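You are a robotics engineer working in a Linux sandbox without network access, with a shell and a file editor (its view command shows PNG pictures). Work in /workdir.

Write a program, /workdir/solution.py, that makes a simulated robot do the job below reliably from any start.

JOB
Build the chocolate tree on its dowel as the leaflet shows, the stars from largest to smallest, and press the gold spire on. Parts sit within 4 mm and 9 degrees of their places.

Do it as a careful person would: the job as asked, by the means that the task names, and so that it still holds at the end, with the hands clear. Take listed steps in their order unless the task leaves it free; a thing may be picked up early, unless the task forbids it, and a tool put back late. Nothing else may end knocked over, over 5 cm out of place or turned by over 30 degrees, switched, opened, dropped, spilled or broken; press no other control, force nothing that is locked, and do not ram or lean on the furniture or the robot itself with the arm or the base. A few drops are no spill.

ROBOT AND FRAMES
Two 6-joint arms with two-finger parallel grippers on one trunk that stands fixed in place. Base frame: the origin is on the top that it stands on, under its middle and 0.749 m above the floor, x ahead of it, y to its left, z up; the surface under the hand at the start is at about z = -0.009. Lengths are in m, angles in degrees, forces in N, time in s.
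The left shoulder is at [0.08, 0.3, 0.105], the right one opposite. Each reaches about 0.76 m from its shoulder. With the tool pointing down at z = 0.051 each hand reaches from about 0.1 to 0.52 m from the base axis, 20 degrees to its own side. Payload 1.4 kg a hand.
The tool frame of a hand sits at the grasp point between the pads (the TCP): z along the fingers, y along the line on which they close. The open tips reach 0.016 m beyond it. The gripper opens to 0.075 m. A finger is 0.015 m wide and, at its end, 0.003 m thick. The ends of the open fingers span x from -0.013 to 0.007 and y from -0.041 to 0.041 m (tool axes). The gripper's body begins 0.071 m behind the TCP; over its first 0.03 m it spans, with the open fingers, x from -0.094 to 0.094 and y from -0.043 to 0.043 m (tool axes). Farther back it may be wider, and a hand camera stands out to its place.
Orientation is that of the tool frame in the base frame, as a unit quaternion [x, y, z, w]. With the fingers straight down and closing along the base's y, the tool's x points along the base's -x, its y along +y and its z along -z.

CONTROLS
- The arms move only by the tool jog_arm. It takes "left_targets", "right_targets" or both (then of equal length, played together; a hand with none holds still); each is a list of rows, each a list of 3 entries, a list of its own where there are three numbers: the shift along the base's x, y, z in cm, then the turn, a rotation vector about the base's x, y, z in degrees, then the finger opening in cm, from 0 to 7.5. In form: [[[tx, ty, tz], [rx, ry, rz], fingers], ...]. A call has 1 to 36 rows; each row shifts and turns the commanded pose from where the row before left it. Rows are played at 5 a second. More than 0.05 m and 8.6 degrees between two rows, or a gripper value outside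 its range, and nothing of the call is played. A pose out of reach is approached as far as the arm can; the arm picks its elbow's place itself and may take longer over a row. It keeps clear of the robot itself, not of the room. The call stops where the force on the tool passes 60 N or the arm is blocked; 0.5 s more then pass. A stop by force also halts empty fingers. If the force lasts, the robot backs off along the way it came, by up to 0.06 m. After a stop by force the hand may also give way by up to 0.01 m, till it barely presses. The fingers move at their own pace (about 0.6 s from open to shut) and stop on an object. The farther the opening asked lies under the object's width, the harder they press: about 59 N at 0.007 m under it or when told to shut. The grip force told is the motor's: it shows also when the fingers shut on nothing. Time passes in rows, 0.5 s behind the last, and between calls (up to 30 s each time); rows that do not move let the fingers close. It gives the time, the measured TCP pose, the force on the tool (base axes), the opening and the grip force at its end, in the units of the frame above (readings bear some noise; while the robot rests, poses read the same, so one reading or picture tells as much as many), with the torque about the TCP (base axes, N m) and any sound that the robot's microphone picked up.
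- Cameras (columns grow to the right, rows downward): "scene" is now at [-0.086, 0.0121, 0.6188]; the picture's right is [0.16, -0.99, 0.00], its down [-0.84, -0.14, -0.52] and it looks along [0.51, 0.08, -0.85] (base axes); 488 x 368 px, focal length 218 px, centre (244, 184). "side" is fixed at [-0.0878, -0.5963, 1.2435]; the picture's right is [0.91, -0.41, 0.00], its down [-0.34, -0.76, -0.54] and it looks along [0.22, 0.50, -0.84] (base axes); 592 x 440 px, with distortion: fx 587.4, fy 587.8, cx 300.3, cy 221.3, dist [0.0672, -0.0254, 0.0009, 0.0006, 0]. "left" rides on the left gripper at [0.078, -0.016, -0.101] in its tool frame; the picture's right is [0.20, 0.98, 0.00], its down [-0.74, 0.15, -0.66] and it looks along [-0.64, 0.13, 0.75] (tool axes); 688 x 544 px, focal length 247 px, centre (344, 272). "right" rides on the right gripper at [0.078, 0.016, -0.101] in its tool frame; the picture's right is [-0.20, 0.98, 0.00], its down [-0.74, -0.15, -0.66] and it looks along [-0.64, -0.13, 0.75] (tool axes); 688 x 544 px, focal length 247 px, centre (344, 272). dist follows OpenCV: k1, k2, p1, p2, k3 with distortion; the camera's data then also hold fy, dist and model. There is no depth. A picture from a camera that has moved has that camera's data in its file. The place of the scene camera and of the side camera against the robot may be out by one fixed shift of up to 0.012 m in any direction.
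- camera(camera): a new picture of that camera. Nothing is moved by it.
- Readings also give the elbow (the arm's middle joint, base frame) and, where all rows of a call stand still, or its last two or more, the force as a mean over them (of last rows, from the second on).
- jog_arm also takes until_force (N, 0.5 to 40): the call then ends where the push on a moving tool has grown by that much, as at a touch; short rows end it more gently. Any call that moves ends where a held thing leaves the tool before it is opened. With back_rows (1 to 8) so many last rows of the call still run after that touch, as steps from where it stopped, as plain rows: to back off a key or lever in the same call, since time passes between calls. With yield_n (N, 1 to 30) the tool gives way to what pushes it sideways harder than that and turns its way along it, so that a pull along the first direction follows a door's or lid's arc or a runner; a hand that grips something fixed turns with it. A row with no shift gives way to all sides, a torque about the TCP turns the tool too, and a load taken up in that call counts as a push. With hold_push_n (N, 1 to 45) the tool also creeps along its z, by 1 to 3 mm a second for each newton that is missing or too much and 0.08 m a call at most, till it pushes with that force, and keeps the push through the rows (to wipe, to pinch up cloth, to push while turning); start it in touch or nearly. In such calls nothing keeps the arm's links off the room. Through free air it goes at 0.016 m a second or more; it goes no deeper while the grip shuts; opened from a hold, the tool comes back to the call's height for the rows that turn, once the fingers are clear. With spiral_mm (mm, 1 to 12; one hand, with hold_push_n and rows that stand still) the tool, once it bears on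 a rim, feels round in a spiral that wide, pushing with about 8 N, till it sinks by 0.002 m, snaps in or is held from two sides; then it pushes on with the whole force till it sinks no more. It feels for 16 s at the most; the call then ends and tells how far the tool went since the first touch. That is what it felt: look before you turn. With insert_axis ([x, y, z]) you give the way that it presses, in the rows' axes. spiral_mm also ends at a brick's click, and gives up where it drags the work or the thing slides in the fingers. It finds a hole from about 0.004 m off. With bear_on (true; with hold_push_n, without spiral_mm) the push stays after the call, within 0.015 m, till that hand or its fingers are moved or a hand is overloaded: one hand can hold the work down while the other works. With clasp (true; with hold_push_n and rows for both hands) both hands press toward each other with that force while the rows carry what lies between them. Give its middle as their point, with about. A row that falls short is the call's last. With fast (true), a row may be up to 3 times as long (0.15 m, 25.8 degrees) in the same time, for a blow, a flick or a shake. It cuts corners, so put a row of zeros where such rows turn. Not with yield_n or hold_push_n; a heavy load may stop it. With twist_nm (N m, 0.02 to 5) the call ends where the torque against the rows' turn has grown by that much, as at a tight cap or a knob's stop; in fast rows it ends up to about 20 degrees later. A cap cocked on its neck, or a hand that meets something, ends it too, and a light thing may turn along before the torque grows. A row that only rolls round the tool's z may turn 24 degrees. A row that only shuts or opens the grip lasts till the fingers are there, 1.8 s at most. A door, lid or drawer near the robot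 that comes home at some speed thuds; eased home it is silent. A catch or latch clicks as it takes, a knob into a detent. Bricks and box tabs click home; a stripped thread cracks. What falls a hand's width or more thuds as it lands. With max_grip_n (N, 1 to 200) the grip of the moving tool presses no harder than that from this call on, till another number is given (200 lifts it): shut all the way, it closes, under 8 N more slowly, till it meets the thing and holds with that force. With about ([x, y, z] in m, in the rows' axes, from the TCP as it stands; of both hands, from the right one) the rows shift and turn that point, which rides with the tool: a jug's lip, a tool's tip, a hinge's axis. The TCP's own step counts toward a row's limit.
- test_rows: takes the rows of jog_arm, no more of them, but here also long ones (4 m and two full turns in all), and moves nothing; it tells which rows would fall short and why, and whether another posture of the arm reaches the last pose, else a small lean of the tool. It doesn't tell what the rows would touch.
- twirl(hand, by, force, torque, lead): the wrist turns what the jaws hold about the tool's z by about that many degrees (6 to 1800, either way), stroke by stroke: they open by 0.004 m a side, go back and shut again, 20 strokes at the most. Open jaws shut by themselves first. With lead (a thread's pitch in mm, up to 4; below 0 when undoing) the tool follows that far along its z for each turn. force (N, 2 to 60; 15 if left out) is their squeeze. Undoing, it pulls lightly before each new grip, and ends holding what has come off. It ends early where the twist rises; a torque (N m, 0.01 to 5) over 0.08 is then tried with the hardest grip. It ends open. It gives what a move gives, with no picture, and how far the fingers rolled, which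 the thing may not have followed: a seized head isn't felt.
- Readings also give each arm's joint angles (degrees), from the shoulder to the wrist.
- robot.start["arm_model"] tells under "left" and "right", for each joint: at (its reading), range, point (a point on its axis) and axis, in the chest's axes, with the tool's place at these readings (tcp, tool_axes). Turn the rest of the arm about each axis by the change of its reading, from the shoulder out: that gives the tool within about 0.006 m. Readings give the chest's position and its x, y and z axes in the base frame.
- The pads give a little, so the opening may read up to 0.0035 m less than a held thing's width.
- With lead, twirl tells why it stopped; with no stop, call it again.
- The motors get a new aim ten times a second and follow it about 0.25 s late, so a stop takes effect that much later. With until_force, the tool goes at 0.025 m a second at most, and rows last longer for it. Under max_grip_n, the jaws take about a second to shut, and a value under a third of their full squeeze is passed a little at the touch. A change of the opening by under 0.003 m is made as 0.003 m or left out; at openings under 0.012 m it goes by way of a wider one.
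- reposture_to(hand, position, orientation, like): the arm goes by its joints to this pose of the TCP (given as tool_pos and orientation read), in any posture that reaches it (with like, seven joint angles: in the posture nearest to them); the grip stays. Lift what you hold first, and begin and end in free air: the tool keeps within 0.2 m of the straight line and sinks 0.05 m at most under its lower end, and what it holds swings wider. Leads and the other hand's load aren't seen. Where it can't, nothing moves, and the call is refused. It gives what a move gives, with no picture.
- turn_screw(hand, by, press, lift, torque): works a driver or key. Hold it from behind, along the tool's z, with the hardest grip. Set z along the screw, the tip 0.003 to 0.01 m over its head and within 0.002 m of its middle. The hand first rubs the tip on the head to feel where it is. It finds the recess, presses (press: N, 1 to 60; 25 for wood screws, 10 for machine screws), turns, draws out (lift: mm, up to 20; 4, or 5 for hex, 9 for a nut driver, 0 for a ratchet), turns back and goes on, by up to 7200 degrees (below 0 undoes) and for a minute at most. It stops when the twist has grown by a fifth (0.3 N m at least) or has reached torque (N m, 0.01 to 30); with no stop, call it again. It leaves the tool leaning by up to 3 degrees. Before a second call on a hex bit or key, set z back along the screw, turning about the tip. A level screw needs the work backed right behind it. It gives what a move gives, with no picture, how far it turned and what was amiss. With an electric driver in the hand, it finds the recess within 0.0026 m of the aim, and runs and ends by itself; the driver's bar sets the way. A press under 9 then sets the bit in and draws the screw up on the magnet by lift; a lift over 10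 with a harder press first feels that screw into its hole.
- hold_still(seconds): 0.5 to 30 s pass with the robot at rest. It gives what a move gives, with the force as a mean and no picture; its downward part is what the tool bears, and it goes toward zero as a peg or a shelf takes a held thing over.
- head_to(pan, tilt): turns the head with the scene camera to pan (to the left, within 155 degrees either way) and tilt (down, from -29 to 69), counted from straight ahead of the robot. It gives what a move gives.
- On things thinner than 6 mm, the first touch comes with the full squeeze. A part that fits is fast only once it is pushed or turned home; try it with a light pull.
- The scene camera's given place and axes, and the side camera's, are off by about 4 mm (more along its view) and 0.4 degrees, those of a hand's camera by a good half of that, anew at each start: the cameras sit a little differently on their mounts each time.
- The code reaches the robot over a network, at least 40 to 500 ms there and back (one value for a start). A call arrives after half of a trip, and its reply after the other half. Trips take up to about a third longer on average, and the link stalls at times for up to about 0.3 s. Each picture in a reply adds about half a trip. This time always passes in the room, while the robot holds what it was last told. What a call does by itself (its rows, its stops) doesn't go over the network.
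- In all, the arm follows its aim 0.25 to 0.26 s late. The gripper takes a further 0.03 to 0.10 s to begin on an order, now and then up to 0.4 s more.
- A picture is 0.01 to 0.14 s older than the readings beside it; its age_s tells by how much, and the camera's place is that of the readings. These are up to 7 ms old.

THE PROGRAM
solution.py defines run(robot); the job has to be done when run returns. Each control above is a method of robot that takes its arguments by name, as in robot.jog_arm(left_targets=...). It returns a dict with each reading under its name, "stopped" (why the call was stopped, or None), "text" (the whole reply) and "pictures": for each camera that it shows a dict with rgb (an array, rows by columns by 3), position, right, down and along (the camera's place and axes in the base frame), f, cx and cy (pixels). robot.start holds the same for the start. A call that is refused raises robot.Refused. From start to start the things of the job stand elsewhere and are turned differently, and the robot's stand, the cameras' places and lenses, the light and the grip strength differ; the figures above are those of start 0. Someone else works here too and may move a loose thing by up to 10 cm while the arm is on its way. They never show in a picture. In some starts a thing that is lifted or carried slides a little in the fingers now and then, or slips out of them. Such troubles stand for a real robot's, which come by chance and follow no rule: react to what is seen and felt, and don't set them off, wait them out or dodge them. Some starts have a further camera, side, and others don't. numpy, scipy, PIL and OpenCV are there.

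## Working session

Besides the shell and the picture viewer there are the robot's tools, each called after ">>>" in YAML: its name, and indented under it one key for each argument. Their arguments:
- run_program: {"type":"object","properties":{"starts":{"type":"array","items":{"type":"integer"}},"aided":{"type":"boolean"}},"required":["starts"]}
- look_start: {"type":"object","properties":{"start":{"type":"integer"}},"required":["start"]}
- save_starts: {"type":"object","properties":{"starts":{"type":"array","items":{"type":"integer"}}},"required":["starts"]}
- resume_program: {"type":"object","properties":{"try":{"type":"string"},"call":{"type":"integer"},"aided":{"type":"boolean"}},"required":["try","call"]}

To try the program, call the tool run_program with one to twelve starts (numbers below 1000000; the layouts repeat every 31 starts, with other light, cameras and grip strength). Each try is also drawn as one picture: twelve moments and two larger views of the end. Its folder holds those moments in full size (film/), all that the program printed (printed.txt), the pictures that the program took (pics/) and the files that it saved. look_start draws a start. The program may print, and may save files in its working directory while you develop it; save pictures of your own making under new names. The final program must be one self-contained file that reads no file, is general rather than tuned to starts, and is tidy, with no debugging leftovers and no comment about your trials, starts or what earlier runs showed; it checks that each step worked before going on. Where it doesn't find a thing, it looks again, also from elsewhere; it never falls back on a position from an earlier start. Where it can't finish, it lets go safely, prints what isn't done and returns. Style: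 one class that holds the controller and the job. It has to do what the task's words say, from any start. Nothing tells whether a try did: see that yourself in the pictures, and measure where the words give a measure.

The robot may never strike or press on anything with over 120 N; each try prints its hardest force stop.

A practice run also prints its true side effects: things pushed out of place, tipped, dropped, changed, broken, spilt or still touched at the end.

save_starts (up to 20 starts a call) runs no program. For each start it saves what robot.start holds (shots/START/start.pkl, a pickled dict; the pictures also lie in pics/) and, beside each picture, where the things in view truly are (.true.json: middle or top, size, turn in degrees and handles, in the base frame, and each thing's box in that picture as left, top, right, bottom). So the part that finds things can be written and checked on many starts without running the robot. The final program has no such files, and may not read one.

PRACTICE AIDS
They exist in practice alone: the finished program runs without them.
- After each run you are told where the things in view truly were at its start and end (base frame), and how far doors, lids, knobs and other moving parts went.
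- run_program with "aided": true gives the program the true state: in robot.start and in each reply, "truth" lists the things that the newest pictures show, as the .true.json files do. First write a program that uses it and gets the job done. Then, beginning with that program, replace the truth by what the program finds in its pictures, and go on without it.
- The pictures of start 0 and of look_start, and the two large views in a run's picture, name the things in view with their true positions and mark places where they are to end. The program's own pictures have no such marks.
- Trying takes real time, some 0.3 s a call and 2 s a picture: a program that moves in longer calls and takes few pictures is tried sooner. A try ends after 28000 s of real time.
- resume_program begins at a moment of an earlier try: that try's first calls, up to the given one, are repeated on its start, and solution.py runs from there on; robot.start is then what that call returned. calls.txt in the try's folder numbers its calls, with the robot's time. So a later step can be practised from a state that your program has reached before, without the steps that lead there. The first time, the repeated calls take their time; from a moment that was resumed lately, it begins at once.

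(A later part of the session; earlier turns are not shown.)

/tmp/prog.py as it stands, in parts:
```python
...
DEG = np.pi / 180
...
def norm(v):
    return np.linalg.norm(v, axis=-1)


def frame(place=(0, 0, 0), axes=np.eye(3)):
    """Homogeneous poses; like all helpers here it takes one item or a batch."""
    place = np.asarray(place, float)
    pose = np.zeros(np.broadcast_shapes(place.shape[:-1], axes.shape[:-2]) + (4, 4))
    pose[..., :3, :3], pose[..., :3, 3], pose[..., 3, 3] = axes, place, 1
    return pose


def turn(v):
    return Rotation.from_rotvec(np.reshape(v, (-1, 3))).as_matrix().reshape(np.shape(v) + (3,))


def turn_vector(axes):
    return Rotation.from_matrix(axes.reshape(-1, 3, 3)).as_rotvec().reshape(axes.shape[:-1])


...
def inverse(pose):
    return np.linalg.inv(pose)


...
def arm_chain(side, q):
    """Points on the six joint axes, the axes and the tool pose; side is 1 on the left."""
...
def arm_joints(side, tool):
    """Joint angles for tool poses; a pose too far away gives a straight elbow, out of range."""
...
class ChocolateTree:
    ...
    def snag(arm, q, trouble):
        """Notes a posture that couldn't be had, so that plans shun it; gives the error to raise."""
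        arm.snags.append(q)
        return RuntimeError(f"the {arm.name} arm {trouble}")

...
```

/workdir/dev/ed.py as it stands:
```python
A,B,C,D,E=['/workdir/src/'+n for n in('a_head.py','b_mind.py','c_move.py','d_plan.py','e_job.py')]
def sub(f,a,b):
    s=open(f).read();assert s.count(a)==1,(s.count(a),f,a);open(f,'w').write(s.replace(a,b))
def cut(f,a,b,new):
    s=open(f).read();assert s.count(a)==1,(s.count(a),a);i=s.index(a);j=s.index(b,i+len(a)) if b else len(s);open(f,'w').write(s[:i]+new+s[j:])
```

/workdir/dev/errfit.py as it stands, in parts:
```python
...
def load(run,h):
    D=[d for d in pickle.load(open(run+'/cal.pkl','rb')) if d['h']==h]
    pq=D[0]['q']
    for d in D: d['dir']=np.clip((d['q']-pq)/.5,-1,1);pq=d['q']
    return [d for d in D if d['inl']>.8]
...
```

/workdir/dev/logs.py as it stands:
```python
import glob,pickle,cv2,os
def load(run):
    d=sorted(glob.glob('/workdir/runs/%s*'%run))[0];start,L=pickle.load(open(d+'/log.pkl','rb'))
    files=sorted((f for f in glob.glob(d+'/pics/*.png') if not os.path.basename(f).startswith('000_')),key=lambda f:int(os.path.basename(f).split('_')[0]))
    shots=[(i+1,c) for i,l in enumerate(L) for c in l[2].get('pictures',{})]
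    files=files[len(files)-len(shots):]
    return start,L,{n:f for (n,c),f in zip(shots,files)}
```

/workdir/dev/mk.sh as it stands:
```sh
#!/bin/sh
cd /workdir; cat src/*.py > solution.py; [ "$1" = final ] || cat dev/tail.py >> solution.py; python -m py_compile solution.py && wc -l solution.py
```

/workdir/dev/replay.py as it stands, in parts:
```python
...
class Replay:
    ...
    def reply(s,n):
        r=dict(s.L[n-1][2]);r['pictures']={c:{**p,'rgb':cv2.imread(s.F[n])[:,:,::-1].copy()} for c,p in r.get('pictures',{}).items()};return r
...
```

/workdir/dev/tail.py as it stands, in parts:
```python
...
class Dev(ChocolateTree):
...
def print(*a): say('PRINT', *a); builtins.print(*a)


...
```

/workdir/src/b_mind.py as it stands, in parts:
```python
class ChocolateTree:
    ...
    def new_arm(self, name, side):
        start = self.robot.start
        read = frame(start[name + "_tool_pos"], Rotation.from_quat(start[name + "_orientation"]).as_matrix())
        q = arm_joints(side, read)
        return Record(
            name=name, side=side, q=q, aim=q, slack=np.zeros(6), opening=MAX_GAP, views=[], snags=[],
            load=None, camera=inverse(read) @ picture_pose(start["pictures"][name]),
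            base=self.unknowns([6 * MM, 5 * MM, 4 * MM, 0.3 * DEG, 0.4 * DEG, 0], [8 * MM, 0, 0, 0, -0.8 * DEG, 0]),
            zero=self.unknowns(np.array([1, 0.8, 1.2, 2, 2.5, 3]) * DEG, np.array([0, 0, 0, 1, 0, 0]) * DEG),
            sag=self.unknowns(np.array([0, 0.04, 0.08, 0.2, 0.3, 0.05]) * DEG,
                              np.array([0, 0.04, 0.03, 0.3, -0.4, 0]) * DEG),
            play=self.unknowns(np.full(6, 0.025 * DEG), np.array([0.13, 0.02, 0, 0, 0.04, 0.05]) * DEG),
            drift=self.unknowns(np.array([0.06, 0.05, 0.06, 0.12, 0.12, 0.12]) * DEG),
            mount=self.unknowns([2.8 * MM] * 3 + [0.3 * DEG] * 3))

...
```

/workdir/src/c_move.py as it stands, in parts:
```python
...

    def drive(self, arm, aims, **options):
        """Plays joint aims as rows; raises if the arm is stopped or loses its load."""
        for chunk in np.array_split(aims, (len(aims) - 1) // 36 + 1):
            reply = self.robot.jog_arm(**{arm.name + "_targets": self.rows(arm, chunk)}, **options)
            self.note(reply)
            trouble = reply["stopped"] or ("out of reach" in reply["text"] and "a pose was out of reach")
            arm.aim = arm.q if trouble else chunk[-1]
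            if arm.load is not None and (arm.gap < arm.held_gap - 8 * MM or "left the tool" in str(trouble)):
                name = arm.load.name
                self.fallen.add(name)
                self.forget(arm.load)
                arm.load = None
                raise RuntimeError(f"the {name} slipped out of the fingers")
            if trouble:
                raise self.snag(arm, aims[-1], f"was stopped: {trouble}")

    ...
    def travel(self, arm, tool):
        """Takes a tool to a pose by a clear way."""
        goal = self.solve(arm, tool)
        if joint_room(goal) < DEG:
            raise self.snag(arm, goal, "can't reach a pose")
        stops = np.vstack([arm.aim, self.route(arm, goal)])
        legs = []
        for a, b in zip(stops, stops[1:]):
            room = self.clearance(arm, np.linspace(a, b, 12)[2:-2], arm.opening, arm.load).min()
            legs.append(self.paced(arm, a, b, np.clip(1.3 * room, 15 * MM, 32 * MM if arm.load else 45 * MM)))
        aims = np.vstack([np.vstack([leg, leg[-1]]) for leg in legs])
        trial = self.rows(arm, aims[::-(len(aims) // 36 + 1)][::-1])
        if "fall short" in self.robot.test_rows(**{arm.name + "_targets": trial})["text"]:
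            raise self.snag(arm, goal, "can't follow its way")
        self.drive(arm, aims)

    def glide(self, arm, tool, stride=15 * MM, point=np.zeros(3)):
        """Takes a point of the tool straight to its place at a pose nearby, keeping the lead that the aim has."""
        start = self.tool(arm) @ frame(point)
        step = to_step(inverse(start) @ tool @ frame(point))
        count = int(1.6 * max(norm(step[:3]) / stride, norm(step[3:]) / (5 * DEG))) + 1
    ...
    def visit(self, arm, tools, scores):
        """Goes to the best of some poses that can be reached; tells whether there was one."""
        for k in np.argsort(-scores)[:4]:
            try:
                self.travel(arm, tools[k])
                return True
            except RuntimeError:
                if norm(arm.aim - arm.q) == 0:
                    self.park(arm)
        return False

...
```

```bash
cd /workdir; cat > dev/x258.py <<'EOF'
import sys;sys.path.insert(0,'/workdir/dev')
from replay import *
np.set_printoptions(precision=1,suppress=True,linewidth=220)
def P(r,h): return frame(r[h+'_tool_pos'],Rotation.from_quat(r[h+'_orientation']).as_matrix())
for run in ('074_start256','049_start215','067_start246'):
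    st,L,F=load(run);C={h:P(st,h) for h in('left','right')};show=0
    for n,(nm,k,r) in enumerate(L,1):
        if nm!='jog_arm' or 'refused' in r: continue
        h='left' if 'left_targets' in k else 'right'
        for s,t,f in k[h+'_targets']: C[h]=frame(C[h][:3,3]+np.array(s)/100,turn(np.array(t)*DEG)@C[h][:3,:3])
        if 'out of reach' in r['text']:
            show=7;H=h;print(run,n,[l for l in r['text'].split('\n') if 'out of reach' in l],r[h+'_joint angles'], prev)
        M=P(r,h);line=(n,len(k[h+'_targets']),k[h+'_targets'][-1][2],(C[h][:3,3]-M[:3,3])*1e3,turn_vector(M[:3,:3].T@C[h][:3,:3])/DEG,r[h+'_contact_force'])
        if show and h==H: show-=1;print('  ',*line)
        prev=line
        if r['stopped']: C[h]=M
EOF
python dev/x258.py
```

```text
074_start256 125 ["right hand out of reach, approached as far as the arm can: row 1 (row 1: the arm can't take that pose from this posture; short by 0.0 m and 4.0 degrees)"] [19.4, 4.9, 0.0, 119.3, 1.2, 89.9, 2.0] (124, 1, 0, array([ -8.5,  -4.6, -11.9]), array([ 0.6,  3.4, -0. ]), [-0.4, -0.3, 3.9])
   125 2 4.960000000000001 [ -9.4  -4.3 -12.9] [ 0.7  3.7 -0.2] [-3.2, -0.2, -0.9]
   129 22 4.960000000000001 [-0.2 -1.4 -1.3] [0.7 4.  0.2] [-0.1, 0.9, 1.6]
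   130 2 7.5 [-0.5 -1.6 -0.8] [0.7 3.8 0.2] [0.3, 0.3, -1.6]
   135 11 7.5 [ 1.2 -0.9 -1. ] [1.  3.2 0.4] [-0.7, -0.5, 2.5]
   138 10 7.5 [ 2.4 -0.2  1.8] [ 0.5  3.  -0.5] [2.6, -0.9, 1.4]
   141 10 7.5 [-0.3 -0.1 -0.9] [0.8 3.6 0.2] [0.0, -1.5, 0.9]
   146 12 7.5 [ 1.6 -0.4 -0.3] [ 0.5  3.1 -0.2] [0.0, 0.7, 2.2]
074_start256 160 ["right hand out of reach, approached as far as the arm can: row 1 (row 1: the arm can't take that pose from this posture; short by 0.0 m and 3.0 degrees)"] [-24.9, 5.7, 0.0, 125.7, 23.2, 63.5, -32.4] (159, 2, 0, array([-9.5,  6.4, -6.3]), array([-1.5,  5.3,  1.5]), [-2.5, -1.1, 6.5])
   160 2 7.5 [  0.1 -18.8 -10. ] [ 5.4  5.7 -1.7] [-10.7, 9.1, 18.2]
   162 14 7.5 [-0.2 -0.7  0. ] [-1.2  5.7  1.9] [0.4, -0.8, -2.5]
   167 12 7.5 [ 1.4 -1.1 -1.4] [-1.2  5.5  1.9] [0.5, 0.3, 1.4]
   169 5 7.5 [-4.5  2.4 -5.5] [-1.7  7.3  0.7] [3.0, 0.0, 4.7]
   170 1 7.5 [-4.4  1.9 -4.2] [-1.5  7.   0.8] [1.0, -0.7, 2.1]
   171 1 7.5 [-3.4  2.2 -2.6] [-1.9  6.8  1. ] [3.5, 0.3, 1.7]
   172 1 7.5 [ 0.7  0.2 -0.5] [-1.8  5.9  1.5] [6.0, -0.2, 0.0]
049_start215 723 ["left hand out of reach, approached as far as the arm can: row 1 (row 1: the arm would meet the robot's body; short by 0.003 m and 0.0 degrees)"] [79.6, 32.5, 0.0, 86.8, 33.7, 59.1, -52.4] (722, 1, 7.5, array([-5.4, -1.8, -9.8]), array([ 0.1, -0.4,  0.4]), [0.0, -0.3, 2.3])
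   723 1 7.5 [ -6.5  -2.8 -12.2] [ 0.1 -0.4  0.4] [0.2, -0.3, 2.2]
   725 20 7.5 [ -5.6   0.1 -11. ] [-0.2  0.3 -0.5] [2.9, -2.1, 3.2]
   726 20 7.5 [ -6.8  -2.9 -12.3] [-0.2  0.3 -0.3] [0.7, -1.0, 1.1]
   727 2 4.0002540000055715 [ -5.   -3.1 -11.2] [ 0.1  0.1 -0.3] [-0.6, 0.4, -1.1]
   730 2 4.002050365825443 [ -5.   -3.1 -11.2] [ 0.1  0.1 -0.3] [-0.3, -0.9, 0.5]
   732 2 4.0002540000055715 [ -5.   -3.1 -11.2] [ 0.1  0.1 -0.3] [-0.3, 0.0, -0.9]
   734 2 4.002050365825443 [ -5.   -3.1 -11.2] [ 0.1  0.1 -0.3] [-0.1, 0.4, 0.5]
067_start246 935 ["left hand out of reach, approached as far as the arm can: row 4 (row 4: the arm would meet the robot's body; short by 0.005 m and 0.0 degrees)"] [79.9, 32.3, 0.0, 86.0, 33.8, 59.7, -51.7] (933, 35, 7.5, array([-1.3, -1.1,  0.3]), array([ 0.2, -0.3,  0.1]), [1.6, -4.3, 0.1])
   935 5 7.5 [-2.3 -0.4 -7.7] [ 0.3 -0.1  0.3] [-1.9, 7.2, -1.4]
   937 20 7.5 [-1.  -0.2 -6.3] [-0.3 -0.1 -0.6] [2.2, -1.7, 4.2]
   938 19 7.5 [-0.9 -1.4 -6.8] [ 0.  -0.2 -0.4] [0.0, 0.0, -2.7]
   943 2 4.000106794028437 [-1.9 -1.2 -7.8] [ 0.  -0.2 -0.2] [0.3, 0.3, -1.0]
   945 2 4.0001067940284365 [-1.9 -1.2 -7.8] [ 0.  -0.2 -0.2] [-0.2, -0.5, -0.9]
   948 2 4.000106794028437 [-1.9 -1.2 -7.8] [ 0.  -0.2 -0.2] [-0.3, -0.3, -0.4]
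   950 2 7.5 [-1.9 -1.2 -7.7] [ 0.  -0.2 -0.2] [0.8, 0.0, -0.2]
```

```bash
cd /workdir; cat > dev/x259.py <<'EOF'
import sys;sys.path.insert(0,'/workdir/dev')
from replay import *
np.set_printoptions(precision=2,suppress=True,linewidth=220)
def P(r,h): return frame(r[h+'_tool_pos'],Rotation.from_quat(r[h+'_orientation']).as_matrix())
for d in sorted(glob.glob('/workdir/runs/074_*')+glob.glob('/workdir/runs/067_*')):
    run=os.path.basename(d)
    st,L,F=load(run);C={h:P(st,h) for h in('left','right')};G=[]
    for n,(nm,k,r) in enumerate(L,1):
        if nm!='jog_arm' or 'refused' in r: continue
        h='left' if 'left_targets' in k else 'right';sd=1 if h=='left' else -1
        for s,t,f in k[h+'_targets']: C[h]=frame(C[h][:3,3]+np.array(s)/100,turn(np.array(t)*DEG)@C[h][:3,:3])
        M=P(r,h)
        if r['stopped'] or 'out of reach' in r['text']: C[h]=M
        elif L[n-2][0]=='test_rows' and len(k[h+'_targets'])>7 and not np.any(k[h+'_targets'][-1][0]): G.append(abs(arm_joints(sd,C[h])-arm_joints(sd,M))/DEG)
    print(run,len(G),np.median(G,0),np.max(G,0))
EOF
python dev/x259.py
```

```text
067_start242 91 [0.18 0.19 0.19 0.33 0.3  0.32] [0.85 0.88 1.07 2.63 0.91 1.09]
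067_start243 86 [0.2  0.21 0.22 0.31 0.27 0.31] [1.38 0.79 0.96 2.38 1.32 2.66]
067_start244 84 [0.22 0.16 0.24 0.31 0.29 0.26] [1.15 0.68 1.02 1.36 0.99 0.85]
067_start245 83 [0.25 0.21 0.27 0.47 0.38 0.37] [5.19 2.43 2.91 3.8  5.78 5.32]
067_start246 87 [0.17 0.18 0.14 0.31 0.29 0.41] [1.42 1.02 1.39 1.22 1.47 1.38]
067_start247 95 [0.24 0.34 0.36 0.41 0.28 0.3 ] [1.35 1.63 2.51 2.99 1.09 2.01]
067_start248 84 [0.23 0.19 0.22 0.31 0.3  0.23] [1.64 0.72 0.78 1.51 1.51 1.71]
067_start249 82 [0.19 0.26 0.36 0.37 0.28 0.32] [1.18 0.62 1.31 3.24 1.13 2.09]
067_start250 88 [0.23 0.24 0.33 0.32 0.25 0.3 ] [1.8  1.96 2.9  2.02 1.03 1.55]
067_start251 83 [0.25 0.17 0.34 0.32 0.33 0.29] [1.04 0.61 1.3  1.56 1.04 0.82]
067_start252 109 [0.16 0.21 0.26 0.36 0.26 0.31] [4.48 1.21 2.45 5.37 3.78 1.46]
067_start253 97 [0.2  0.18 0.21 0.32 0.33 0.34] [1.05 0.55 0.78 1.83 1.41 1.01]
074_start254 95 [0.23 0.24 0.29 0.27 0.32 0.23] [1.08 0.98 1.2  1.5  1.29 1.13]
074_start255 95 [0.18 0.17 0.26 0.33 0.21 0.26] [1.35 0.77 1.11 2.46 0.86 1.81]
074_start256 46 [0.37 0.38 1.72 1.02 0.57 0.53] [ 3.88  9.56 14.85 12.01  9.07  2.93]
074_start257 88 [0.13 0.2  0.33 0.35 0.22 0.27] [0.94 0.67 1.12 0.91 1.07 0.81]
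074_start258 80 [0.14 0.11 0.24 0.32 0.27 0.28] [0.97 0.77 1.2  1.77 0.93 1.54]
074_start259 86 [0.3  0.23 0.29 0.36 0.28 0.31] [1.39 1.04 2.   3.02 1.18 2.14]
074_start260 85 [0.19 0.18 0.3  0.25 0.32 0.32] [0.93 0.76 1.72 1.35 0.95 1.12]
074_start261 79 [0.17 0.17 0.23 0.32 0.28 0.28] [1.11 0.67 1.53 1.43 0.89 1.27]
074_start262 80 [0.25 0.19 0.26 0.31 0.31 0.3 ] [1.88 0.75 0.88 1.09 1.17 1.46]
074_start263 81 [0.21 0.13 0.16 0.3  0.35 0.33] [1.21 0.75 0.75 1.46 1.27 1.55]
074_start264 81 [0.17 0.15 0.15 0.31 0.24 0.28] [0.76 0.77 0.98 1.05 0.83 1.  ]
074_start265 82 [0.18 0.24 0.32 0.39 0.25 0.25] [0.97 0.78 1.76 1.27 0.96 0.78]
```

```bash
cd /workdir/dev; cat > e15.py <<'EOF'
from ed import *
sub(C,'''    def drive(self, arm, aims, **options):''','''    def note_stop(self, arm):
        """After a stop the robot aims at the pose reached, but keeps the place asked if only the turn fell short."""
        asked, reached = arm_chain(arm.side, np.array([arm.aim, arm.q]))[2]
        if "short by 0.0 m" in self.reply["text"] and not self.reply["stopped"]:
            reached[:3, 3] = asked[:3, 3]
        arm.aim, arm.stopped = arm_joints(arm.side, reached), True

    def drive(self, arm, aims, **options):''')
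sub(C,'''            arm.aim = arm.q if trouble else chunk[-1]
''','''            arm.aim = chunk[-1]
            if trouble:
                self.note_stop(arm)
''')
sub(C,'''            raise self.snag(arm, goal, "can't follow its way")
        self.drive(arm, aims)
''','''            raise self.snag(arm, goal, "can't follow its way")
        self.drive(arm, aims)
        if arm.stopped:
            # At rest in free air, the arm shows the aim that the robot truly has.
            self.drive(arm, [arm.aim] * 5)
            arm.aim, arm.stopped = arm.q, False
''')
sub(C,'if norm(arm.aim - arm.q) == 0:','if arm.stopped:')
sub(B,'''            load=None, camera=inverse(read)''','''            load=None, stopped=False, camera=inverse(read)''')
EOF
python e15.py; cd ..; awk 'length>120' src/*.py; sh dev/mk.sh
```

```text
2237 solution.py
```

>>> run_program:
  starts: [256,266,267,268,269,270,271,272,273,274,275,276]

```text
start 256: the program ran to its end; ended at 1207 s after 1113 calls; force stops 0; side effects: none; picture: runs/075_start256/film.png
truly, at the start (base frame, m): marble tree foot middle [0.493, -0.149, 0.102], turned -22.0 degrees; chocolate trunk middle [0.212, 0.097, 0.012], turned -54.0 degrees; chocolate star middle [0.399, -0.431, 0.005], turned -133.0 degrees; white chocolate ring middle [0.259, 0.174, 0.006], turned 57.0 degrees; chocolate star middle [0.373, 0.047, 0.005], turned -101.0 degrees; white chocolate ring middle [0.374, 0.197, 0.006], turned 178.0 degrees; chocolate star middle [0.252, 0.392, 0.005], turned 38.0 degrees; white chocolate ring middle [0.248, -0.436, 0.006], turned 70.0 degrees; chocolate star middle [0.184, -0.084, 0.005], turned 85.0 degrees; white chocolate ring middle [0.29, -0.081, 0.006], turned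 -101.0 degrees; chocolate star middle [0.454, 0.277, 0.005], turned 65.0 degrees; white chocolate ring middle [0.483, 0.366, 0.006], turned 83.0 degrees; chocolate star middle [0.078, -0.129, 0.005], turned 34.0 degrees; gold spire middle [0.274, -0.295, 0.012], turned 178.0 degrees; chocolate tree leaflet middle [0.645, 0.195, 0.132], turned -93.0 degrees
truly, at the end (base frame, m): marble tree foot middle [0.493, -0.149, 0.102], turned -22.0 degrees; chocolate trunk middle [0.493, -0.149, 0.036], turned -154.0 degrees; chocolate star middle [0.493, -0.149, 0.055], turned -70.0 degrees; white chocolate ring middle [0.492, -0.149, 0.145], turned 2.0 degrees; chocolate star middle [0.493, -0.149, 0.081], turned -160.0 degrees; white chocolate ring middle [0.493, -0.149, 0.093], turned 145.0 degrees; chocolate star middle [0.493, -0.149, 0.106], turned -130.0 degrees; white chocolate ring middle [0.493, -0.149, 0.119], turned 90.0 degrees; chocolate star middle [0.492, -0.149, 0.132], turned -40.0 degrees; white chocolate ring middle [0.493, -0.149, 0.068], turned -122.0 degrees; chocolate star middle [0.492, -0.149, 0.158], turned -10.0 degrees; white chocolate ring middle [0.493, -0.15, 0.171], turned 3.0 degrees; chocolate star middle [0.493, -0.15, 0.184], turned 80.0 degrees; gold spire middle [0.493, -0.149, 0.225], turned -162.0 degrees
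stack 13 snapped True calls 1113 pics 179 clock 1206.6 cpu 59

start 266: the program ran to its end; ended at 1501 s after 1051 calls; force stops 0; side effects: none; picture: runs/075_start266/film.png
truly, at the start (base frame, m): marble tree foot middle [0.351, 0.098, 0.099], turned -97.0 degrees; chocolate trunk middle [0.19, 0.039, 0.008], turned 79.0 degrees; chocolate star middle [0.405, -0.234, 0.001], turned 95.0 degrees; white chocolate ring middle [0.364, 0.522, 0.002], turned -156.0 degrees; chocolate star middle [0.371, 0.259, 0.001], turned 101.0 degrees; white chocolate ring middle [0.269, 0.251, 0.002], turned 4.0 degrees; chocolate star middle [0.221, 0.397, 0.001], turned -14.0 degrees; white chocolate ring middle [0.163, -0.163, 0.002], turned 49.0 degrees; chocolate star middle [0.336, -0.061, 0.001], turned -2.0 degrees; white chocolate ring middle [0.518, -0.253, 0.002], turned 92.0 degrees; chocolate star middle [0.462, 0.444, 0.001], turned -66.0 degrees; white chocolate ring middle [0.497, 0.109, 0.002], turned -110.0 degrees; chocolate star middle [0.272, -0.192, 0.001], turned 52.0 degrees; gold spire middle [0.587, 0.011, 0.009], turned -139.0 degrees; chocolate tree leaflet middle [0.686, 0.328, 0.128], turned -91.0 degrees
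truly, at the end (base frame, m): marble tree foot middle [0.351, 0.098, 0.099], turned -97.0 degrees; chocolate trunk middle [0.351, 0.098, 0.032], turned 54.0 degrees; chocolate star middle [0.351, 0.098, 0.051], turned 141.0 degrees; white chocolate ring middle [0.352, 0.098, 0.168], turned 130.0 degrees; chocolate star middle [0.351, 0.098, 0.077], turned 51.0 degrees; white chocolate ring middle [0.352, 0.098, 0.09], turned 2.0 degrees; chocolate star middle [0.351, 0.098, 0.103], turned -100.0 degrees; white chocolate ring middle [0.351, 0.098, 0.116], turned 107.0 degrees; chocolate star middle [0.351, 0.098, 0.129], turned -10.0 degrees; white chocolate ring middle [0.351, 0.099, 0.142], turned 142.0 degrees; chocolate star middle [0.351, 0.098, 0.155], turned -98.0 degrees; white chocolate ring middle [0.351, 0.098, 0.064], turned -140.0 degrees; chocolate star middle [0.351, 0.098, 0.181], turned 50.0 degrees; gold spire middle [0.351, 0.098, 0.222], turned -140.0 degrees
Trouble: the spire isn't where it was.
stack 13 snapped True calls 1051 pics 190 clock 1500.5 cpu 70

start 267: the program ran to its end; ended at 1317 s after 1085 calls; force stops 0; side effects: none; picture: runs/075_start267/film.png
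truly, at the start (base frame, m): marble tree foot middle [0.368, -0.041, 0.103], turned -96.0 degrees; chocolate trunk middle [0.29, 0.157, 0.013], turned 138.0 degrees; chocolate star middle [0.487, -0.3, 0.006], turned 138.0 degrees; white chocolate ring middle [0.509, 0.042, 0.007], turned -80.0 degrees; chocolate star middle [0.257, 0.373, 0.006], turned -58.0 degrees; white chocolate ring middle [0.2, -0.158, 0.007], turned 13.0 degrees; chocolate star middle [0.467, 0.383, 0.006], turned -81.0 degrees; white chocolate ring middle [0.293, -0.433, 0.007], turned -151.0 degrees; chocolate star middle [0.498, -0.126, 0.006], turned -100.0 degrees; white chocolate ring middle [0.2, -0.098, 0.007], turned 157.0 degrees; chocolate star middle [0.195, 0.173, 0.006], turned -25.0 degrees; white chocolate ring middle [0.461, 0.215, 0.007], turned 76.0 degrees; chocolate star middle [0.286, -0.346, 0.006], turned -55.0 degrees; gold spire middle [0.244, 0.016, 0.013], turned -28.0 degrees; chocolate tree leaflet middle [0.682, 0.185, 0.132], turned -99.0 degrees
truly, at the end (base frame, m): marble tree foot middle [0.368, -0.041, 0.103], turned -96.0 degrees; chocolate trunk middle [0.368, -0.041, 0.037], turned 145.0 degrees; chocolate star middle [0.368, -0.04, 0.056], turned -169.0 degrees; white chocolate ring middle [0.367, -0.041, 0.069], turned -99.0 degrees; chocolate star middle [0.367, -0.041, 0.081], turned 161.0 degrees; white chocolate ring middle [0.367, -0.04, 0.12], turned 37.0 degrees; chocolate star middle [0.368, -0.041, 0.107], turned -110.0 degrees; white chocolate ring middle [0.368, -0.04, 0.172], turned -66.0 degrees; chocolate star middle [0.368, -0.04, 0.133], turned -139.0 degrees; white chocolate ring middle [0.368, -0.041, 0.094], turned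 -178.0 degrees; chocolate star middle [0.367, -0.04, 0.159], turned -110.0 degrees; white chocolate ring middle [0.368, -0.04, 0.146], turned 41.0 degrees; chocolate star middle [0.367, -0.041, 0.185], turned -20.0 degrees; gold spire middle [0.368, -0.041, 0.226], turned -140.0 degrees
Trouble: the star 1 isn't where it was.
Trouble: the ring isn't where it was.
Trouble: the ring isn't where it was.
Trouble: the star 3 slipped out of the fingers.
stack 13 snapped True calls 1085 pics 196 clock 1316.6 cpu 81

start 268: the program ran to its end; ended at 1102 s after 912 calls; force stops 0; side effects: none; picture: runs/075_start268/film.png
truly, at the start (base frame, m): marble tree foot middle [0.285, -0.012, 0.101], turned -93.0 degrees; chocolate trunk middle [0.104, 0.122, 0.011], turned -107.0 degrees; chocolate star middle [0.436, -0.348, 0.004], turned -41.0 degrees; white chocolate ring middle [0.466, 0.299, 0.005], turned 166.0 degrees; chocolate star middle [0.329, 0.148, 0.004], turned -91.0 degrees; white chocolate ring middle [0.144, -0.232, 0.005], turned -98.0 degrees; chocolate star middle [0.222, 0.372, 0.004], turned -45.0 degrees; white chocolate ring middle [0.421, -0.114, 0.005], turned 72.0 degrees; chocolate star middle [0.27, -0.195, 0.004], turned -94.0 degrees; white chocolate ring middle [0.156, -0.067, 0.005], turned 155.0 degrees; chocolate star middle [0.208, 0.226, 0.004], turned -84.0 degrees; white chocolate ring middle [0.457, 0.085, 0.005], turned -34.0 degrees; chocolate star middle [0.297, -0.458, 0.004], turned -85.0 degrees; gold spire middle [0.433, -0.002, 0.011], turned 65.0 degrees; chocolate tree leaflet middle [0.604, 0.242, 0.13], turned -90.0 degrees
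truly, at the end (base frame, m): marble tree foot middle [0.284, -0.012, 0.101], turned -93.0 degrees; chocolate trunk middle [0.284, -0.012, 0.035], turned -32.0 degrees; chocolate star middle [0.284, -0.011, 0.054], turned 20.0 degrees; white chocolate ring middle [0.284, -0.012, 0.17], turned 107.0 degrees; chocolate star middle [0.284, -0.011, 0.08], turned -131.0 degrees; white chocolate ring middle [0.284, -0.011, 0.144], turned -12.0 degrees; chocolate star middle [0.284, -0.011, 0.106], turned 140.0 degrees; white chocolate ring middle [0.285, -0.012, 0.093], turned 92.0 degrees; chocolate star middle [0.284, -0.011, 0.132], turned -70.0 degrees; white chocolate ring middle [0.284, -0.012, 0.067], turned -173.0 degrees; chocolate star middle [0.284, -0.011, 0.157], turned -100.0 degrees; white chocolate ring middle [0.284, -0.011, 0.119], turned -78.0 degrees; chocolate star middle [0.284, -0.011, 0.183], turned 50.0 degrees; gold spire middle [0.284, -0.012, 0.224], turned 102.0 degrees; chocolate tree leaflet middle [0.604, 0.242, 0.13], turned -90.0 degrees
stack 13 snapped True calls 912 pics 167 clock 1101.9 cpu 60

start 269: the program ran to its end; ended at 1525 s after 1019 calls; force stops 0; side effects: none; picture: runs/075_start269/film.png
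truly, at the start (base frame, m): marble tree foot middle [0.169, 0.067, 0.098], turned -14.0 degrees; chocolate trunk middle [0.215, 0.217, 0.008], turned -115.0 degrees; chocolate star middle [0.326, -0.419, 0.001], turned 37.0 degrees; white chocolate ring middle [0.429, 0.234, 0.002], turned -8.0 degrees; chocolate star middle [0.345, 0.037, 0.001], turned -30.0 degrees; white chocolate ring middle [0.244, -0.216, 0.002], turned 34.0 degrees; chocolate star middle [0.293, 0.4, 0.001], turned 67.0 degrees; white chocolate ring middle [0.463, -0.19, 0.002], turned -57.0 degrees; chocolate star middle [0.372, -0.143, 0.001], turned -94.0 degrees; white chocolate ring middle [0.253, -0.278, 0.002], turned 121.0 degrees; chocolate star middle [0.433, 0.437, 0.001], turned 113.0 degrees; white chocolate ring middle [0.518, 0.089, 0.002], turned -93.0 degrees; chocolate star middle [0.123, -0.14, 0.001], turned -89.0 degrees; gold spire middle [0.587, -0.008, 0.008], turned -159.0 degrees; chocolate tree leaflet middle [0.669, 0.258, 0.127], turned -94.0 degrees
truly, at the end (base frame, m): marble tree foot middle [0.168, 0.068, 0.098], turned -14.0 degrees; chocolate trunk middle [0.168, 0.068, 0.032], turned -130.0 degrees; chocolate star middle [0.168, 0.068, 0.051], turned 160.0 degrees; white chocolate ring middle [0.168, 0.068, 0.09], turned -69.0 degrees; chocolate star middle [0.168, 0.068, 0.077], turned 10.0 degrees; chocolate star middle [0.168, 0.068, 0.103], turned -80.0 degrees; white chocolate ring middle [0.169, 0.068, 0.167], turned 14.0 degrees; chocolate star middle [0.168, 0.068, 0.128], turned -110.0 degrees; white chocolate ring middle [0.168, 0.068, 0.141], turned -139.0 degrees; chocolate star middle [0.168, 0.068, 0.154], turned 40.0 degrees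; white chocolate ring middle [0.168, 0.068, 0.116], turned -138.0 degrees; chocolate star middle [0.168, 0.068, 0.18], turned -111.0 degrees; gold spire middle [0.168, 0.068, 0.221], turned -76.0 degrees
stack 13 snapped True calls 1019 pics 184 clock 1524.9 cpu 74

start 270: the program ran to its end; ended at 1210 s after 960 calls; force stops 0; side effects: none; picture: runs/075_start270/film.png
truly, at the start (base frame, m): marble tree foot middle [0.382, 0.022, 0.095], turned -174.0 degrees; chocolate trunk middle [0.252, 0.269, 0.005], turned -28.0 degrees; chocolate star middle [0.512, -0.312, -0.002], turned -172.0 degrees; white chocolate ring middle [0.28, 0.162, -0.001], turned -9.0 degrees; chocolate star middle [0.385, 0.205, -0.002], turned 72.0 degrees; white chocolate ring middle [0.273, -0.19, -0.001], turned 112.0 degrees; chocolate star middle [0.288, 0.39, -0.002], turned 157.0 degrees; white chocolate ring middle [0.346, -0.269, -0.001], turned 16.0 degrees; chocolate star middle [0.431, -0.189, -0.002], turned 174.0 degrees; white chocolate ring middle [0.108, -0.109, -0.001], turned 145.0 degrees; chocolate star middle [0.079, 0.157, -0.002], turned -82.0 degrees; white chocolate ring middle [0.478, 0.318, -0.001], turned 86.0 degrees; chocolate star middle [0.396, -0.413, -0.002], turned 55.0 degrees; gold spire middle [0.159, 0.047, 0.006], turned -143.0 degrees; chocolate tree leaflet middle [0.611, 0.385, 0.125], turned -86.0 degrees
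truly, at the end (base frame, m): marble tree foot middle [0.376, 0.024, 0.095], turned -174.0 degrees; chocolate trunk middle [0.376, 0.024, 0.029], turned -53.0 degrees; chocolate star middle [0.375, 0.024, 0.048], turned -100.0 degrees; white chocolate ring middle [0.375, 0.024, 0.061], turned -34.0 degrees; chocolate star middle [0.375, 0.024, 0.074], turned 50.0 degrees; chocolate star middle [0.375, 0.024, 0.1], turned 20.0 degrees; white chocolate ring middle [0.375, 0.025, 0.113], turned 56.0 degrees; chocolate star middle [0.376, 0.024, 0.126], turned 170.0 degrees; white chocolate ring middle [0.375, 0.024, 0.139], turned -135.0 degrees; chocolate star middle [0.375, 0.024, 0.152], turned -160.0 degrees; white chocolate ring middle [0.375, 0.024, 0.165], turned 47.0 degrees; chocolate star middle [0.375, 0.024, 0.178], turned 110.0 degrees; gold spire middle [0.376, 0.024, 0.219], turned -131.0 degrees; chocolate tree leaflet middle [0.611, 0.385, 0.125], turned -86.0 degrees
Trouble: the ring isn't where it was.
stack 13 snapped True calls 960 pics 167 clock 1210.1 cpu 54

start 271: the program ran to its end; ended at 1151 s after 986 calls; force stops 0; side effects: none; picture: runs/075_start271/film.png
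truly, at the start (base frame, m): marble tree foot middle [0.361, -0.008, 0.099], turned -96.0 degrees; chocolate trunk middle [0.074, 0.137, 0.009], turned -76.0 degrees; chocolate star middle [0.369, -0.247, 0.002], turned 29.0 degrees; white chocolate ring middle [0.363, 0.474, 0.003], turned 74.0 degrees; chocolate star middle [0.306, 0.311, 0.002], turned 20.0 degrees; white chocolate ring middle [0.25, 0.143, 0.003], turned -118.0 degrees; chocolate star middle [0.177, 0.486, 0.002], turned -81.0 degrees; white chocolate ring middle [0.108, -0.014, 0.003], turned 10.0 degrees; chocolate star middle [0.549, 0.065, 0.002], turned 156.0 degrees; white chocolate ring middle [0.215, -0.115, 0.003], turned 108.0 degrees; chocolate star middle [0.368, 0.562, 0.002], turned 115.0 degrees; white chocolate ring middle [0.213, 0.02, 0.003], turned 176.0 degrees; chocolate star middle [0.112, -0.173, 0.002], turned 66.0 degrees; gold spire middle [0.348, 0.201, 0.009], turned 4.0 degrees; chocolate tree leaflet middle [0.56, 0.356, 0.129], turned -89.0 degrees
truly, at the end (base frame, m): marble tree foot middle [0.361, -0.008, 0.099], turned -96.0 degrees; chocolate trunk middle [0.361, -0.008, 0.033], turned 174.0 degrees; chocolate star middle [0.361, -0.008, 0.052], turned 40.0 degrees; white chocolate ring middle [0.361, -0.008, 0.169], turned -6.0 degrees; chocolate star middle [0.362, -0.008, 0.078], turned -51.0 degrees; white chocolate ring middle [0.361, -0.008, 0.117], turned -153.0 degrees; chocolate star middle [0.362, -0.008, 0.104], turned -140.0 degrees; white chocolate ring middle [0.361, -0.008, 0.143], turned 125.0 degrees; chocolate star middle [0.361, -0.008, 0.13], turned 130.0 degrees; white chocolate ring middle [0.361, -0.008, 0.091], turned 134.0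 degrees; chocolate star middle [0.362, -0.008, 0.156], turned 40.0 degrees; white chocolate ring middle [0.361, -0.008, 0.065], turned -175.0 degrees; chocolate star middle [0.362, -0.008, 0.182], turned -170.0 degrees; gold spire middle [0.361, -0.008, 0.222], turned -119.0 degrees; chocolate tree leaflet middle [0.56, 0.356, 0.129], turned -89.0 degrees
stack 13 snapped True calls 986 pics 171 clock 1150.9 cpu 61

start 272: the program ran to its end; ended at 1135 s after 951 calls; force stops 0; side effects: none; picture: runs/075_start272/film.png
truly, at the start (base frame, m): marble tree foot middle [0.32, 0.053, 0.099], turned -82.0 degrees; chocolate trunk middle [0.183, 0.275, 0.009], turned -8.0 degrees; chocolate star middle [0.323, -0.21, 0.002], turned 166.0 degrees; white chocolate ring middle [0.488, 0.292, 0.003], turned -177.0 degrees; chocolate star middle [0.309, 0.288, 0.002], turned 74.0 degrees; white chocolate ring middle [0.395, -0.083, 0.003], turned 32.0 degrees; chocolate star middle [0.361, 0.517, 0.002], turned -148.0 degrees; white chocolate ring middle [0.339, -0.089, 0.003], turned 64.0 degrees; chocolate star middle [0.137, 0.039, 0.002], turned -61.0 degrees; white chocolate ring middle [0.332, -0.323, 0.003], turned 2.0 degrees; chocolate star middle [0.469, 0.122, 0.002], turned 102.0 degrees; white chocolate ring middle [0.437, 0.039, 0.003], turned 178.0 degrees; chocolate star middle [0.52, -0.215, 0.002], turned 79.0 degrees; gold spire middle [0.43, 0.275, 0.01], turned -114.0 degrees; chocolate tree leaflet middle [0.63, 0.332, 0.129], turned -88.0 degrees
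truly, at the end (base frame, m): marble tree foot middle [0.32, 0.053, 0.099], turned -82.0 degrees; chocolate trunk middle [0.321, 0.053, 0.033], turned -79.0 degrees; chocolate star middle [0.32, 0.053, 0.052], turned 161.0 degrees; white chocolate ring middle [0.321, 0.053, 0.143], turned 118.0 degrees; chocolate star middle [0.32, 0.054, 0.078], turned 71.0 degrees; chocolate star middle [0.32, 0.053, 0.104], turned 101.0 degrees; white chocolate ring middle [0.321, 0.054, 0.091], turned 84.0 degrees; chocolate star middle [0.32, 0.053, 0.13], turned -109.0 degrees; white chocolate ring middle [0.321, 0.054, 0.169], turned 68.0 degrees; chocolate star middle [0.321, 0.053, 0.156], turned 101.0 degrees; white chocolate ring middle [0.32, 0.053, 0.065], turned 123.0 degrees; chocolate star middle [0.32, 0.054, 0.182], turned 132.0 degrees; gold spire middle [0.32, 0.053, 0.223], turned 130.0 degrees; chocolate tree leaflet middle [0.63, 0.332, 0.129], turned -88.0 degrees
stack 13 snapped True calls 951 pics 173 clock 1134.8 cpu 62

start 273: the program ran to its end; ended at 1021 s after 926 calls; force stops 0; side effects: none; picture: runs/075_start273/film.png
truly, at the start (base frame, m): marble tree foot middle [0.331, -0.082, 0.102], turned 78.0 degrees; chocolate trunk middle [0.233, 0.063, 0.012], turned 178.0 degrees; chocolate star middle [0.111, -0.478, 0.005], turned 31.0 degrees; white chocolate ring middle [0.498, -0.161, 0.006], turned -99.0 degrees; chocolate star middle [0.453, 0.082, 0.005], turned 86.0 degrees; white chocolate ring middle [0.317, -0.257, 0.006], turned -61.0 degrees; chocolate star middle [0.224, 0.323, 0.005], turned -45.0 degrees; white chocolate ring middle [0.499, -0.107, 0.006], turned -50.0 degrees; chocolate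 star middle [0.426, -0.337, 0.005], turned 114.0 degrees; white chocolate ring middle [0.318, -0.458, 0.006], turned 5.0 degrees; chocolate star middle [0.458, 0.205, 0.005], turned 168.0 degrees; white chocolate ring middle [0.548, -0.258, 0.006], turned -80.0 degrees; chocolate star middle [0.106, -0.077, 0.005], turned -173.0 degrees; gold spire middle [0.244, -0.242, 0.012], turned 159.0 degrees; chocolate tree leaflet middle [0.642, 0.089, 0.131], turned -90.0 degrees
truly, at the end (base frame, m): marble tree foot middle [0.333, -0.079, 0.102], turned 78.0 degrees; chocolate trunk middle [0.333, -0.079, 0.036], turned 143.0 degrees; chocolate star middle [0.333, -0.08, 0.055], turned -168.0 degrees; white chocolate ring middle [0.332, -0.079, 0.12], turned -74.0 degrees; chocolate star middle [0.332, -0.08, 0.081], turned 42.0 degrees; white chocolate ring middle [0.333, -0.08, 0.094], turned -51.0 degrees; chocolate star middle [0.333, -0.079, 0.107], turned -107.0 degrees; white chocolate ring middle [0.333, -0.079, 0.068], turned -70.0 degrees; chocolate star middle [0.333, -0.079, 0.133], turned 163.0 degrees; white chocolate ring middle [0.333, -0.079, 0.172], turned 90.0 degrees; chocolate star middle [0.333, -0.079, 0.159], turned 134.0 degrees; white chocolate ring middle [0.333, -0.079, 0.146], turned -25.0 degrees; chocolate star middle [0.333, -0.08, 0.185], turned -78.0 degrees; gold spire middle [0.333, -0.079, 0.225], turned -158.0 degrees
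Trouble: the star 5 isn't where it was.
stack 13 snapped True calls 926 pics 174 clock 1021.4 cpu 57

start 274: the program ran to its end; ended at 1264 s after 945 calls; force stops 0; side effects: none; picture: runs/075_start274/film.png
truly, at the start (base frame, m): marble tree foot middle [0.194, -0.079, 0.095], turned 92.0 degrees; chocolate trunk middle [0.282, 0.067, 0.005], turned -42.0 degrees; chocolate star middle [0.442, -0.389, -0.002], turned -177.0 degrees; white chocolate ring middle [0.336, 0.178, -0.001], turned -129.0 degrees; chocolate star middle [0.554, -0.173, -0.002], turned -79.0 degrees; white chocolate ring middle [0.381, -0.069, -0.001], turned 100.0 degrees; chocolate star middle [0.248, 0.327, -0.002], turned -157.0 degrees; white chocolate ring middle [0.656, -0.167, -0.001], turned 165.0 degrees; chocolate star middle [0.379, -0.178, -0.002], turned -162.0 degrees; white chocolate ring middle [0.317, -0.367, -0.001], turned 155.0 degrees; chocolate star middle [0.416, 0.274, -0.002], turned -4.0 degrees; white chocolate ring middle [0.526, 0.179, -0.001], turned -133.0 degrees; chocolate star middle [0.21, -0.351, -0.002], turned 102.0 degrees; gold spire middle [0.328, -0.291, 0.005], turned -9.0 degrees; chocolate tree leaflet middle [0.671, 0.211, 0.125], turned -88.0 degrees
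truly, at the end (base frame, m): marble tree foot middle [0.194, -0.084, 0.095], turned 92.0 degrees; chocolate trunk middle [0.194, -0.084, 0.029], turned -67.0 degrees; chocolate star middle [0.194, -0.084, 0.048], turned -61.0 degrees; white chocolate ring middle [0.195, -0.084, 0.087], turned 177.0 degrees; chocolate star middle [0.194, -0.084, 0.074], turned -91.0 degrees; chocolate star middle [0.194, -0.083, 0.1], turned 59.0 degrees; chocolate star middle [0.194, -0.083, 0.126], turned -151.0 degrees; white chocolate ring middle [0.194, -0.083, 0.113], turned -130.0 degrees; chocolate star middle [0.194, -0.084, 0.152], turned -121.0 degrees; white chocolate ring middle [0.195, -0.084, 0.139], turned 157.0 degrees; chocolate star middle [0.194, -0.083, 0.178], turned -90.0 degrees; gold spire middle [0.194, -0.084, 0.218], turned 101.0 degrees
stack 13 snapped True calls 945 pics 173 clock 1263.7 cpu 69

start 275: the program ran to its end; ended at 1047 s after 967 calls; force stops 0; side effects: none; picture: runs/075_start275/film.png
truly, at the start (base frame, m): marble tree foot middle [0.292, -0.026, 0.101], turned 78.0 degrees; chocolate trunk middle [0.457, -0.065, 0.011], turned 27.0 degrees; chocolate star middle [0.559, -0.273, 0.004], turned -85.0 degrees; white chocolate ring middle [0.251, 0.169, 0.005], turned -16.0 degrees; chocolate star middle [0.393, 0.171, 0.004], turned -88.0 degrees; white chocolate ring middle [0.182, 0.129, 0.005], turned -177.0 degrees; chocolate star middle [0.243, 0.313, 0.004], turned 148.0 degrees; white chocolate ring middle [0.351, -0.449, 0.005], turned 73.0 degrees; chocolate star middle [0.318, -0.19, 0.004], turned -113.0 degrees; white chocolate ring middle [0.338, -0.299, 0.005], turned 149.0 degrees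; chocolate star middle [0.463, 0.361, 0.004], turned 85.0 degrees; white chocolate ring middle [0.502, 0.23, 0.005], turned 164.0 degrees; chocolate star middle [0.125, -0.179, 0.004], turned -128.0 degrees; gold spire middle [0.447, -0.146, 0.012], turned 28.0 degrees; chocolate tree leaflet middle [0.646, 0.182, 0.131], turned -94.0 degrees
truly, at the end (base frame, m): marble tree foot middle [0.292, -0.026, 0.101], turned 77.0 degrees; chocolate star middle [0.291, -0.026, 0.054], turned -41.0 degrees; white chocolate ring middle [0.292, -0.026, 0.093], turned -30.0 degrees; chocolate star middle [0.292, -0.026, 0.08], turned -131.0 degrees; white chocolate ring middle [0.292, -0.025, 0.067], turned 158.0 degrees; chocolate star middle [0.291, -0.026, 0.106], turned 19.0 degrees; white chocolate ring middle [0.292, -0.026, 0.171], turned 168.0 degrees; chocolate star middle [0.291, -0.026, 0.132], turned -131.0 degrees; white chocolate ring middle [0.291, -0.026, 0.119], turned -159.0 degrees; chocolate star middle [0.291, -0.025, 0.158], turned 19.0 degrees; white chocolate ring middle [0.292, -0.026, 0.145], turned 114.0 degrees; chocolate star middle [0.291, -0.026, 0.184], turned -71.0 degrees; gold spire middle [0.292, -0.026, 0.225], turned -115.0 degrees
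stack 13 snapped True calls 967 pics 173 clock 1046.7 cpu 66

start 276: the program ran to its end; ended at 1235 s after 1063 calls; force stops 0; side effects: none; picture: runs/075_start276/film.png
truly, at the start (base frame, m): marble tree foot middle [0.288, 0.343, 0.094], turned -6.0 degrees; chocolate trunk middle [0.166, 0.195, 0.003], turned -58.0 degrees; chocolate star middle [0.241, -0.225, -0.004], turned 141.0 degrees; white chocolate ring middle [0.532, 0.401, -0.003], turned -48.0 degrees; chocolate star middle [0.65, 0.386, -0.004], turned -128.0 degrees; white chocolate ring middle [0.426, 0.226, -0.003], turned -5.0 degrees; chocolate star middle [0.45, 0.563, -0.004], turned 16.0 degrees; white chocolate ring middle [0.372, 0.184, -0.003], turned -5.0 degrees; chocolate star middle [0.31, 0.03, -0.004], turned -175.0 degrees; white chocolate ring middle [0.208, -0.008, -0.003], turned 121.0 degrees; chocolate star middle [0.451, 0.069, -0.004], turned -74.0 degrees; white chocolate ring middle [0.501, -0.021, -0.003], turned -94.0 degrees; chocolate star middle [0.046, -0.124, -0.004], turned 31.0 degrees; gold spire middle [0.437, -0.052, 0.004], turned 84.0 degrees; chocolate tree leaflet middle [0.768, 0.177, 0.123], turned -131.0 degrees
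truly, at the end (base frame, m): marble tree foot middle [0.288, 0.343, 0.094], turned -6.0 degrees; chocolate trunk middle [0.288, 0.343, 0.027], turned -88.0 degrees; chocolate star middle [0.288, 0.344, 0.046], turned -179.0 degrees; white chocolate ring middle [0.288, 0.344, 0.111], turned -57.0 degrees; chocolate star middle [0.288, 0.343, 0.072], turned -89.0 degrees; white chocolate ring middle [0.288, 0.343, 0.085], turned 0.0 degrees; chocolate star middle [0.289, 0.344, 0.098], turned -60.0 degrees; white chocolate ring middle [0.288, 0.343, 0.059], turned -7.0 degrees; chocolate star middle [0.287, 0.343, 0.124], turned -149.0 degrees; white chocolate ring middle [0.288, 0.343, 0.137], turned -169.0 degrees; chocolate star middle [0.287, 0.343, 0.15], turned 1.0 degrees; white chocolate ring middle [0.288, 0.343, 0.163], turned -55.0 degrees; chocolate star middle [0.288, 0.343, 0.176], turned -150.0 degrees; gold spire middle [0.288, 0.343, 0.217], turned -98.0 degrees
stack 13 snapped True calls 1063 pics 181 clock 1234.5 cpu 72
```

```bash
cd /workdir; cp -r src dev/src_075; grep -B6 -A3 "PRINT" runs/075_start266/dev.txt | cut -c1-160; grep -B4 "PRINT" runs/075_start267/dev.txt | cut -c1-140
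cat > dev/y9.py <<'EOF'
def _gb(s):
    a=s.arms['right'];a.aim=a.q+np.array([.1,.5,0,3.3,.6,-.1])*DEG;s.note_stop(a);builtins.print('lead after stop',(a.aim-a.q)/DEG)
Dev.get_bearings=_gb
_tr=Dev.travel
def _t(s,a,t):
    _tr(s,a,t)
    if a.name=='right': builtins.print('lag',s.robot.n,(a.aim-a.q)/DEG)
Dev.travel=_t
_dr=Dev.drive
def _d(s,a,aims,**k):
    _dr(s,a,aims,**k)
    if a.stopped: builtins.print('before resync',s.robot.n,(a.aim-a.q)/DEG)
Dev.drive=_d
Dev.done=lambda s:len(s.stack)>1
EOF
python dev/res.py 074_start256 125 dev/y9.py
```

```text
  look 907 r entered fits 6 known 15 | star 6 q0.81 n91 | foot q1.00 n16 | off [-0.2  0.2 -8. ]
  look 913 l leave_on_dowel fits 8 known 15 | foot q0.83 n108 | star 6 q0.86 n112
PLAN 955 t1335 spire right h40 a40 cost 3.1 relay [55.7 -2.2]
  look 958 r confirm fits 0 known 15 | spire MISS
  FORGET 961 spire
  look 961 r inspect fits 0 known 14
PRINT Trouble: the spire isn't where it was.
  look 964 r survey fits 8 known 15 | spire q0.88 n53
PLAN 970 t1373 spire left h83 a-25 cost 2.3  [50.3 -4. ]
  look 973 l confirm fits 5 known 15 | spire q0.84 n118
PLAN 126 t180 star 1 right h346 a35 cost 0.0  [ 46.9 -31.3]
  look 129 r confirm fits 1 known 15 | star 1 MISS
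  FORGET 132 star 1
  look 132 r inspect fits 4 known 15 | star 1 q0.87 n371
PRINT Trouble: the star 1 isn't where it was.
--
PLAN 374 t463 ring left h300 a40 cost 1.5  [ 18.6 -10.2]
  look 377 l confirm fits 6 known 15 | ring MISS
  look 380 l inspect fits 5 known 15 | ring MISS
  look 383 l inspect fits 6 known 15 | ring MISS
PRINT Trouble: the ring isn't where it was.
PLAN 389 t484 ring left h300 a40 cost 1.5  [ 18.6 -10.3]
  look 392 l confirm fits 8 known 15 | ring MISS
  FORGET 395 ring
  look 395 l inspect fits 6 known 14
PRINT Trouble: the ring isn't where it was.
--
  grasp 486 True 52.9 9.9
  tight 500 52.5 21.6 25
   ! 504 stopped in row 7 (left hand): the held thing left the tool; the commanded pose is now the measured one []
  FORGET 504 star 3
PRINT Trouble: the star 3 slipped out of the fingers.
```

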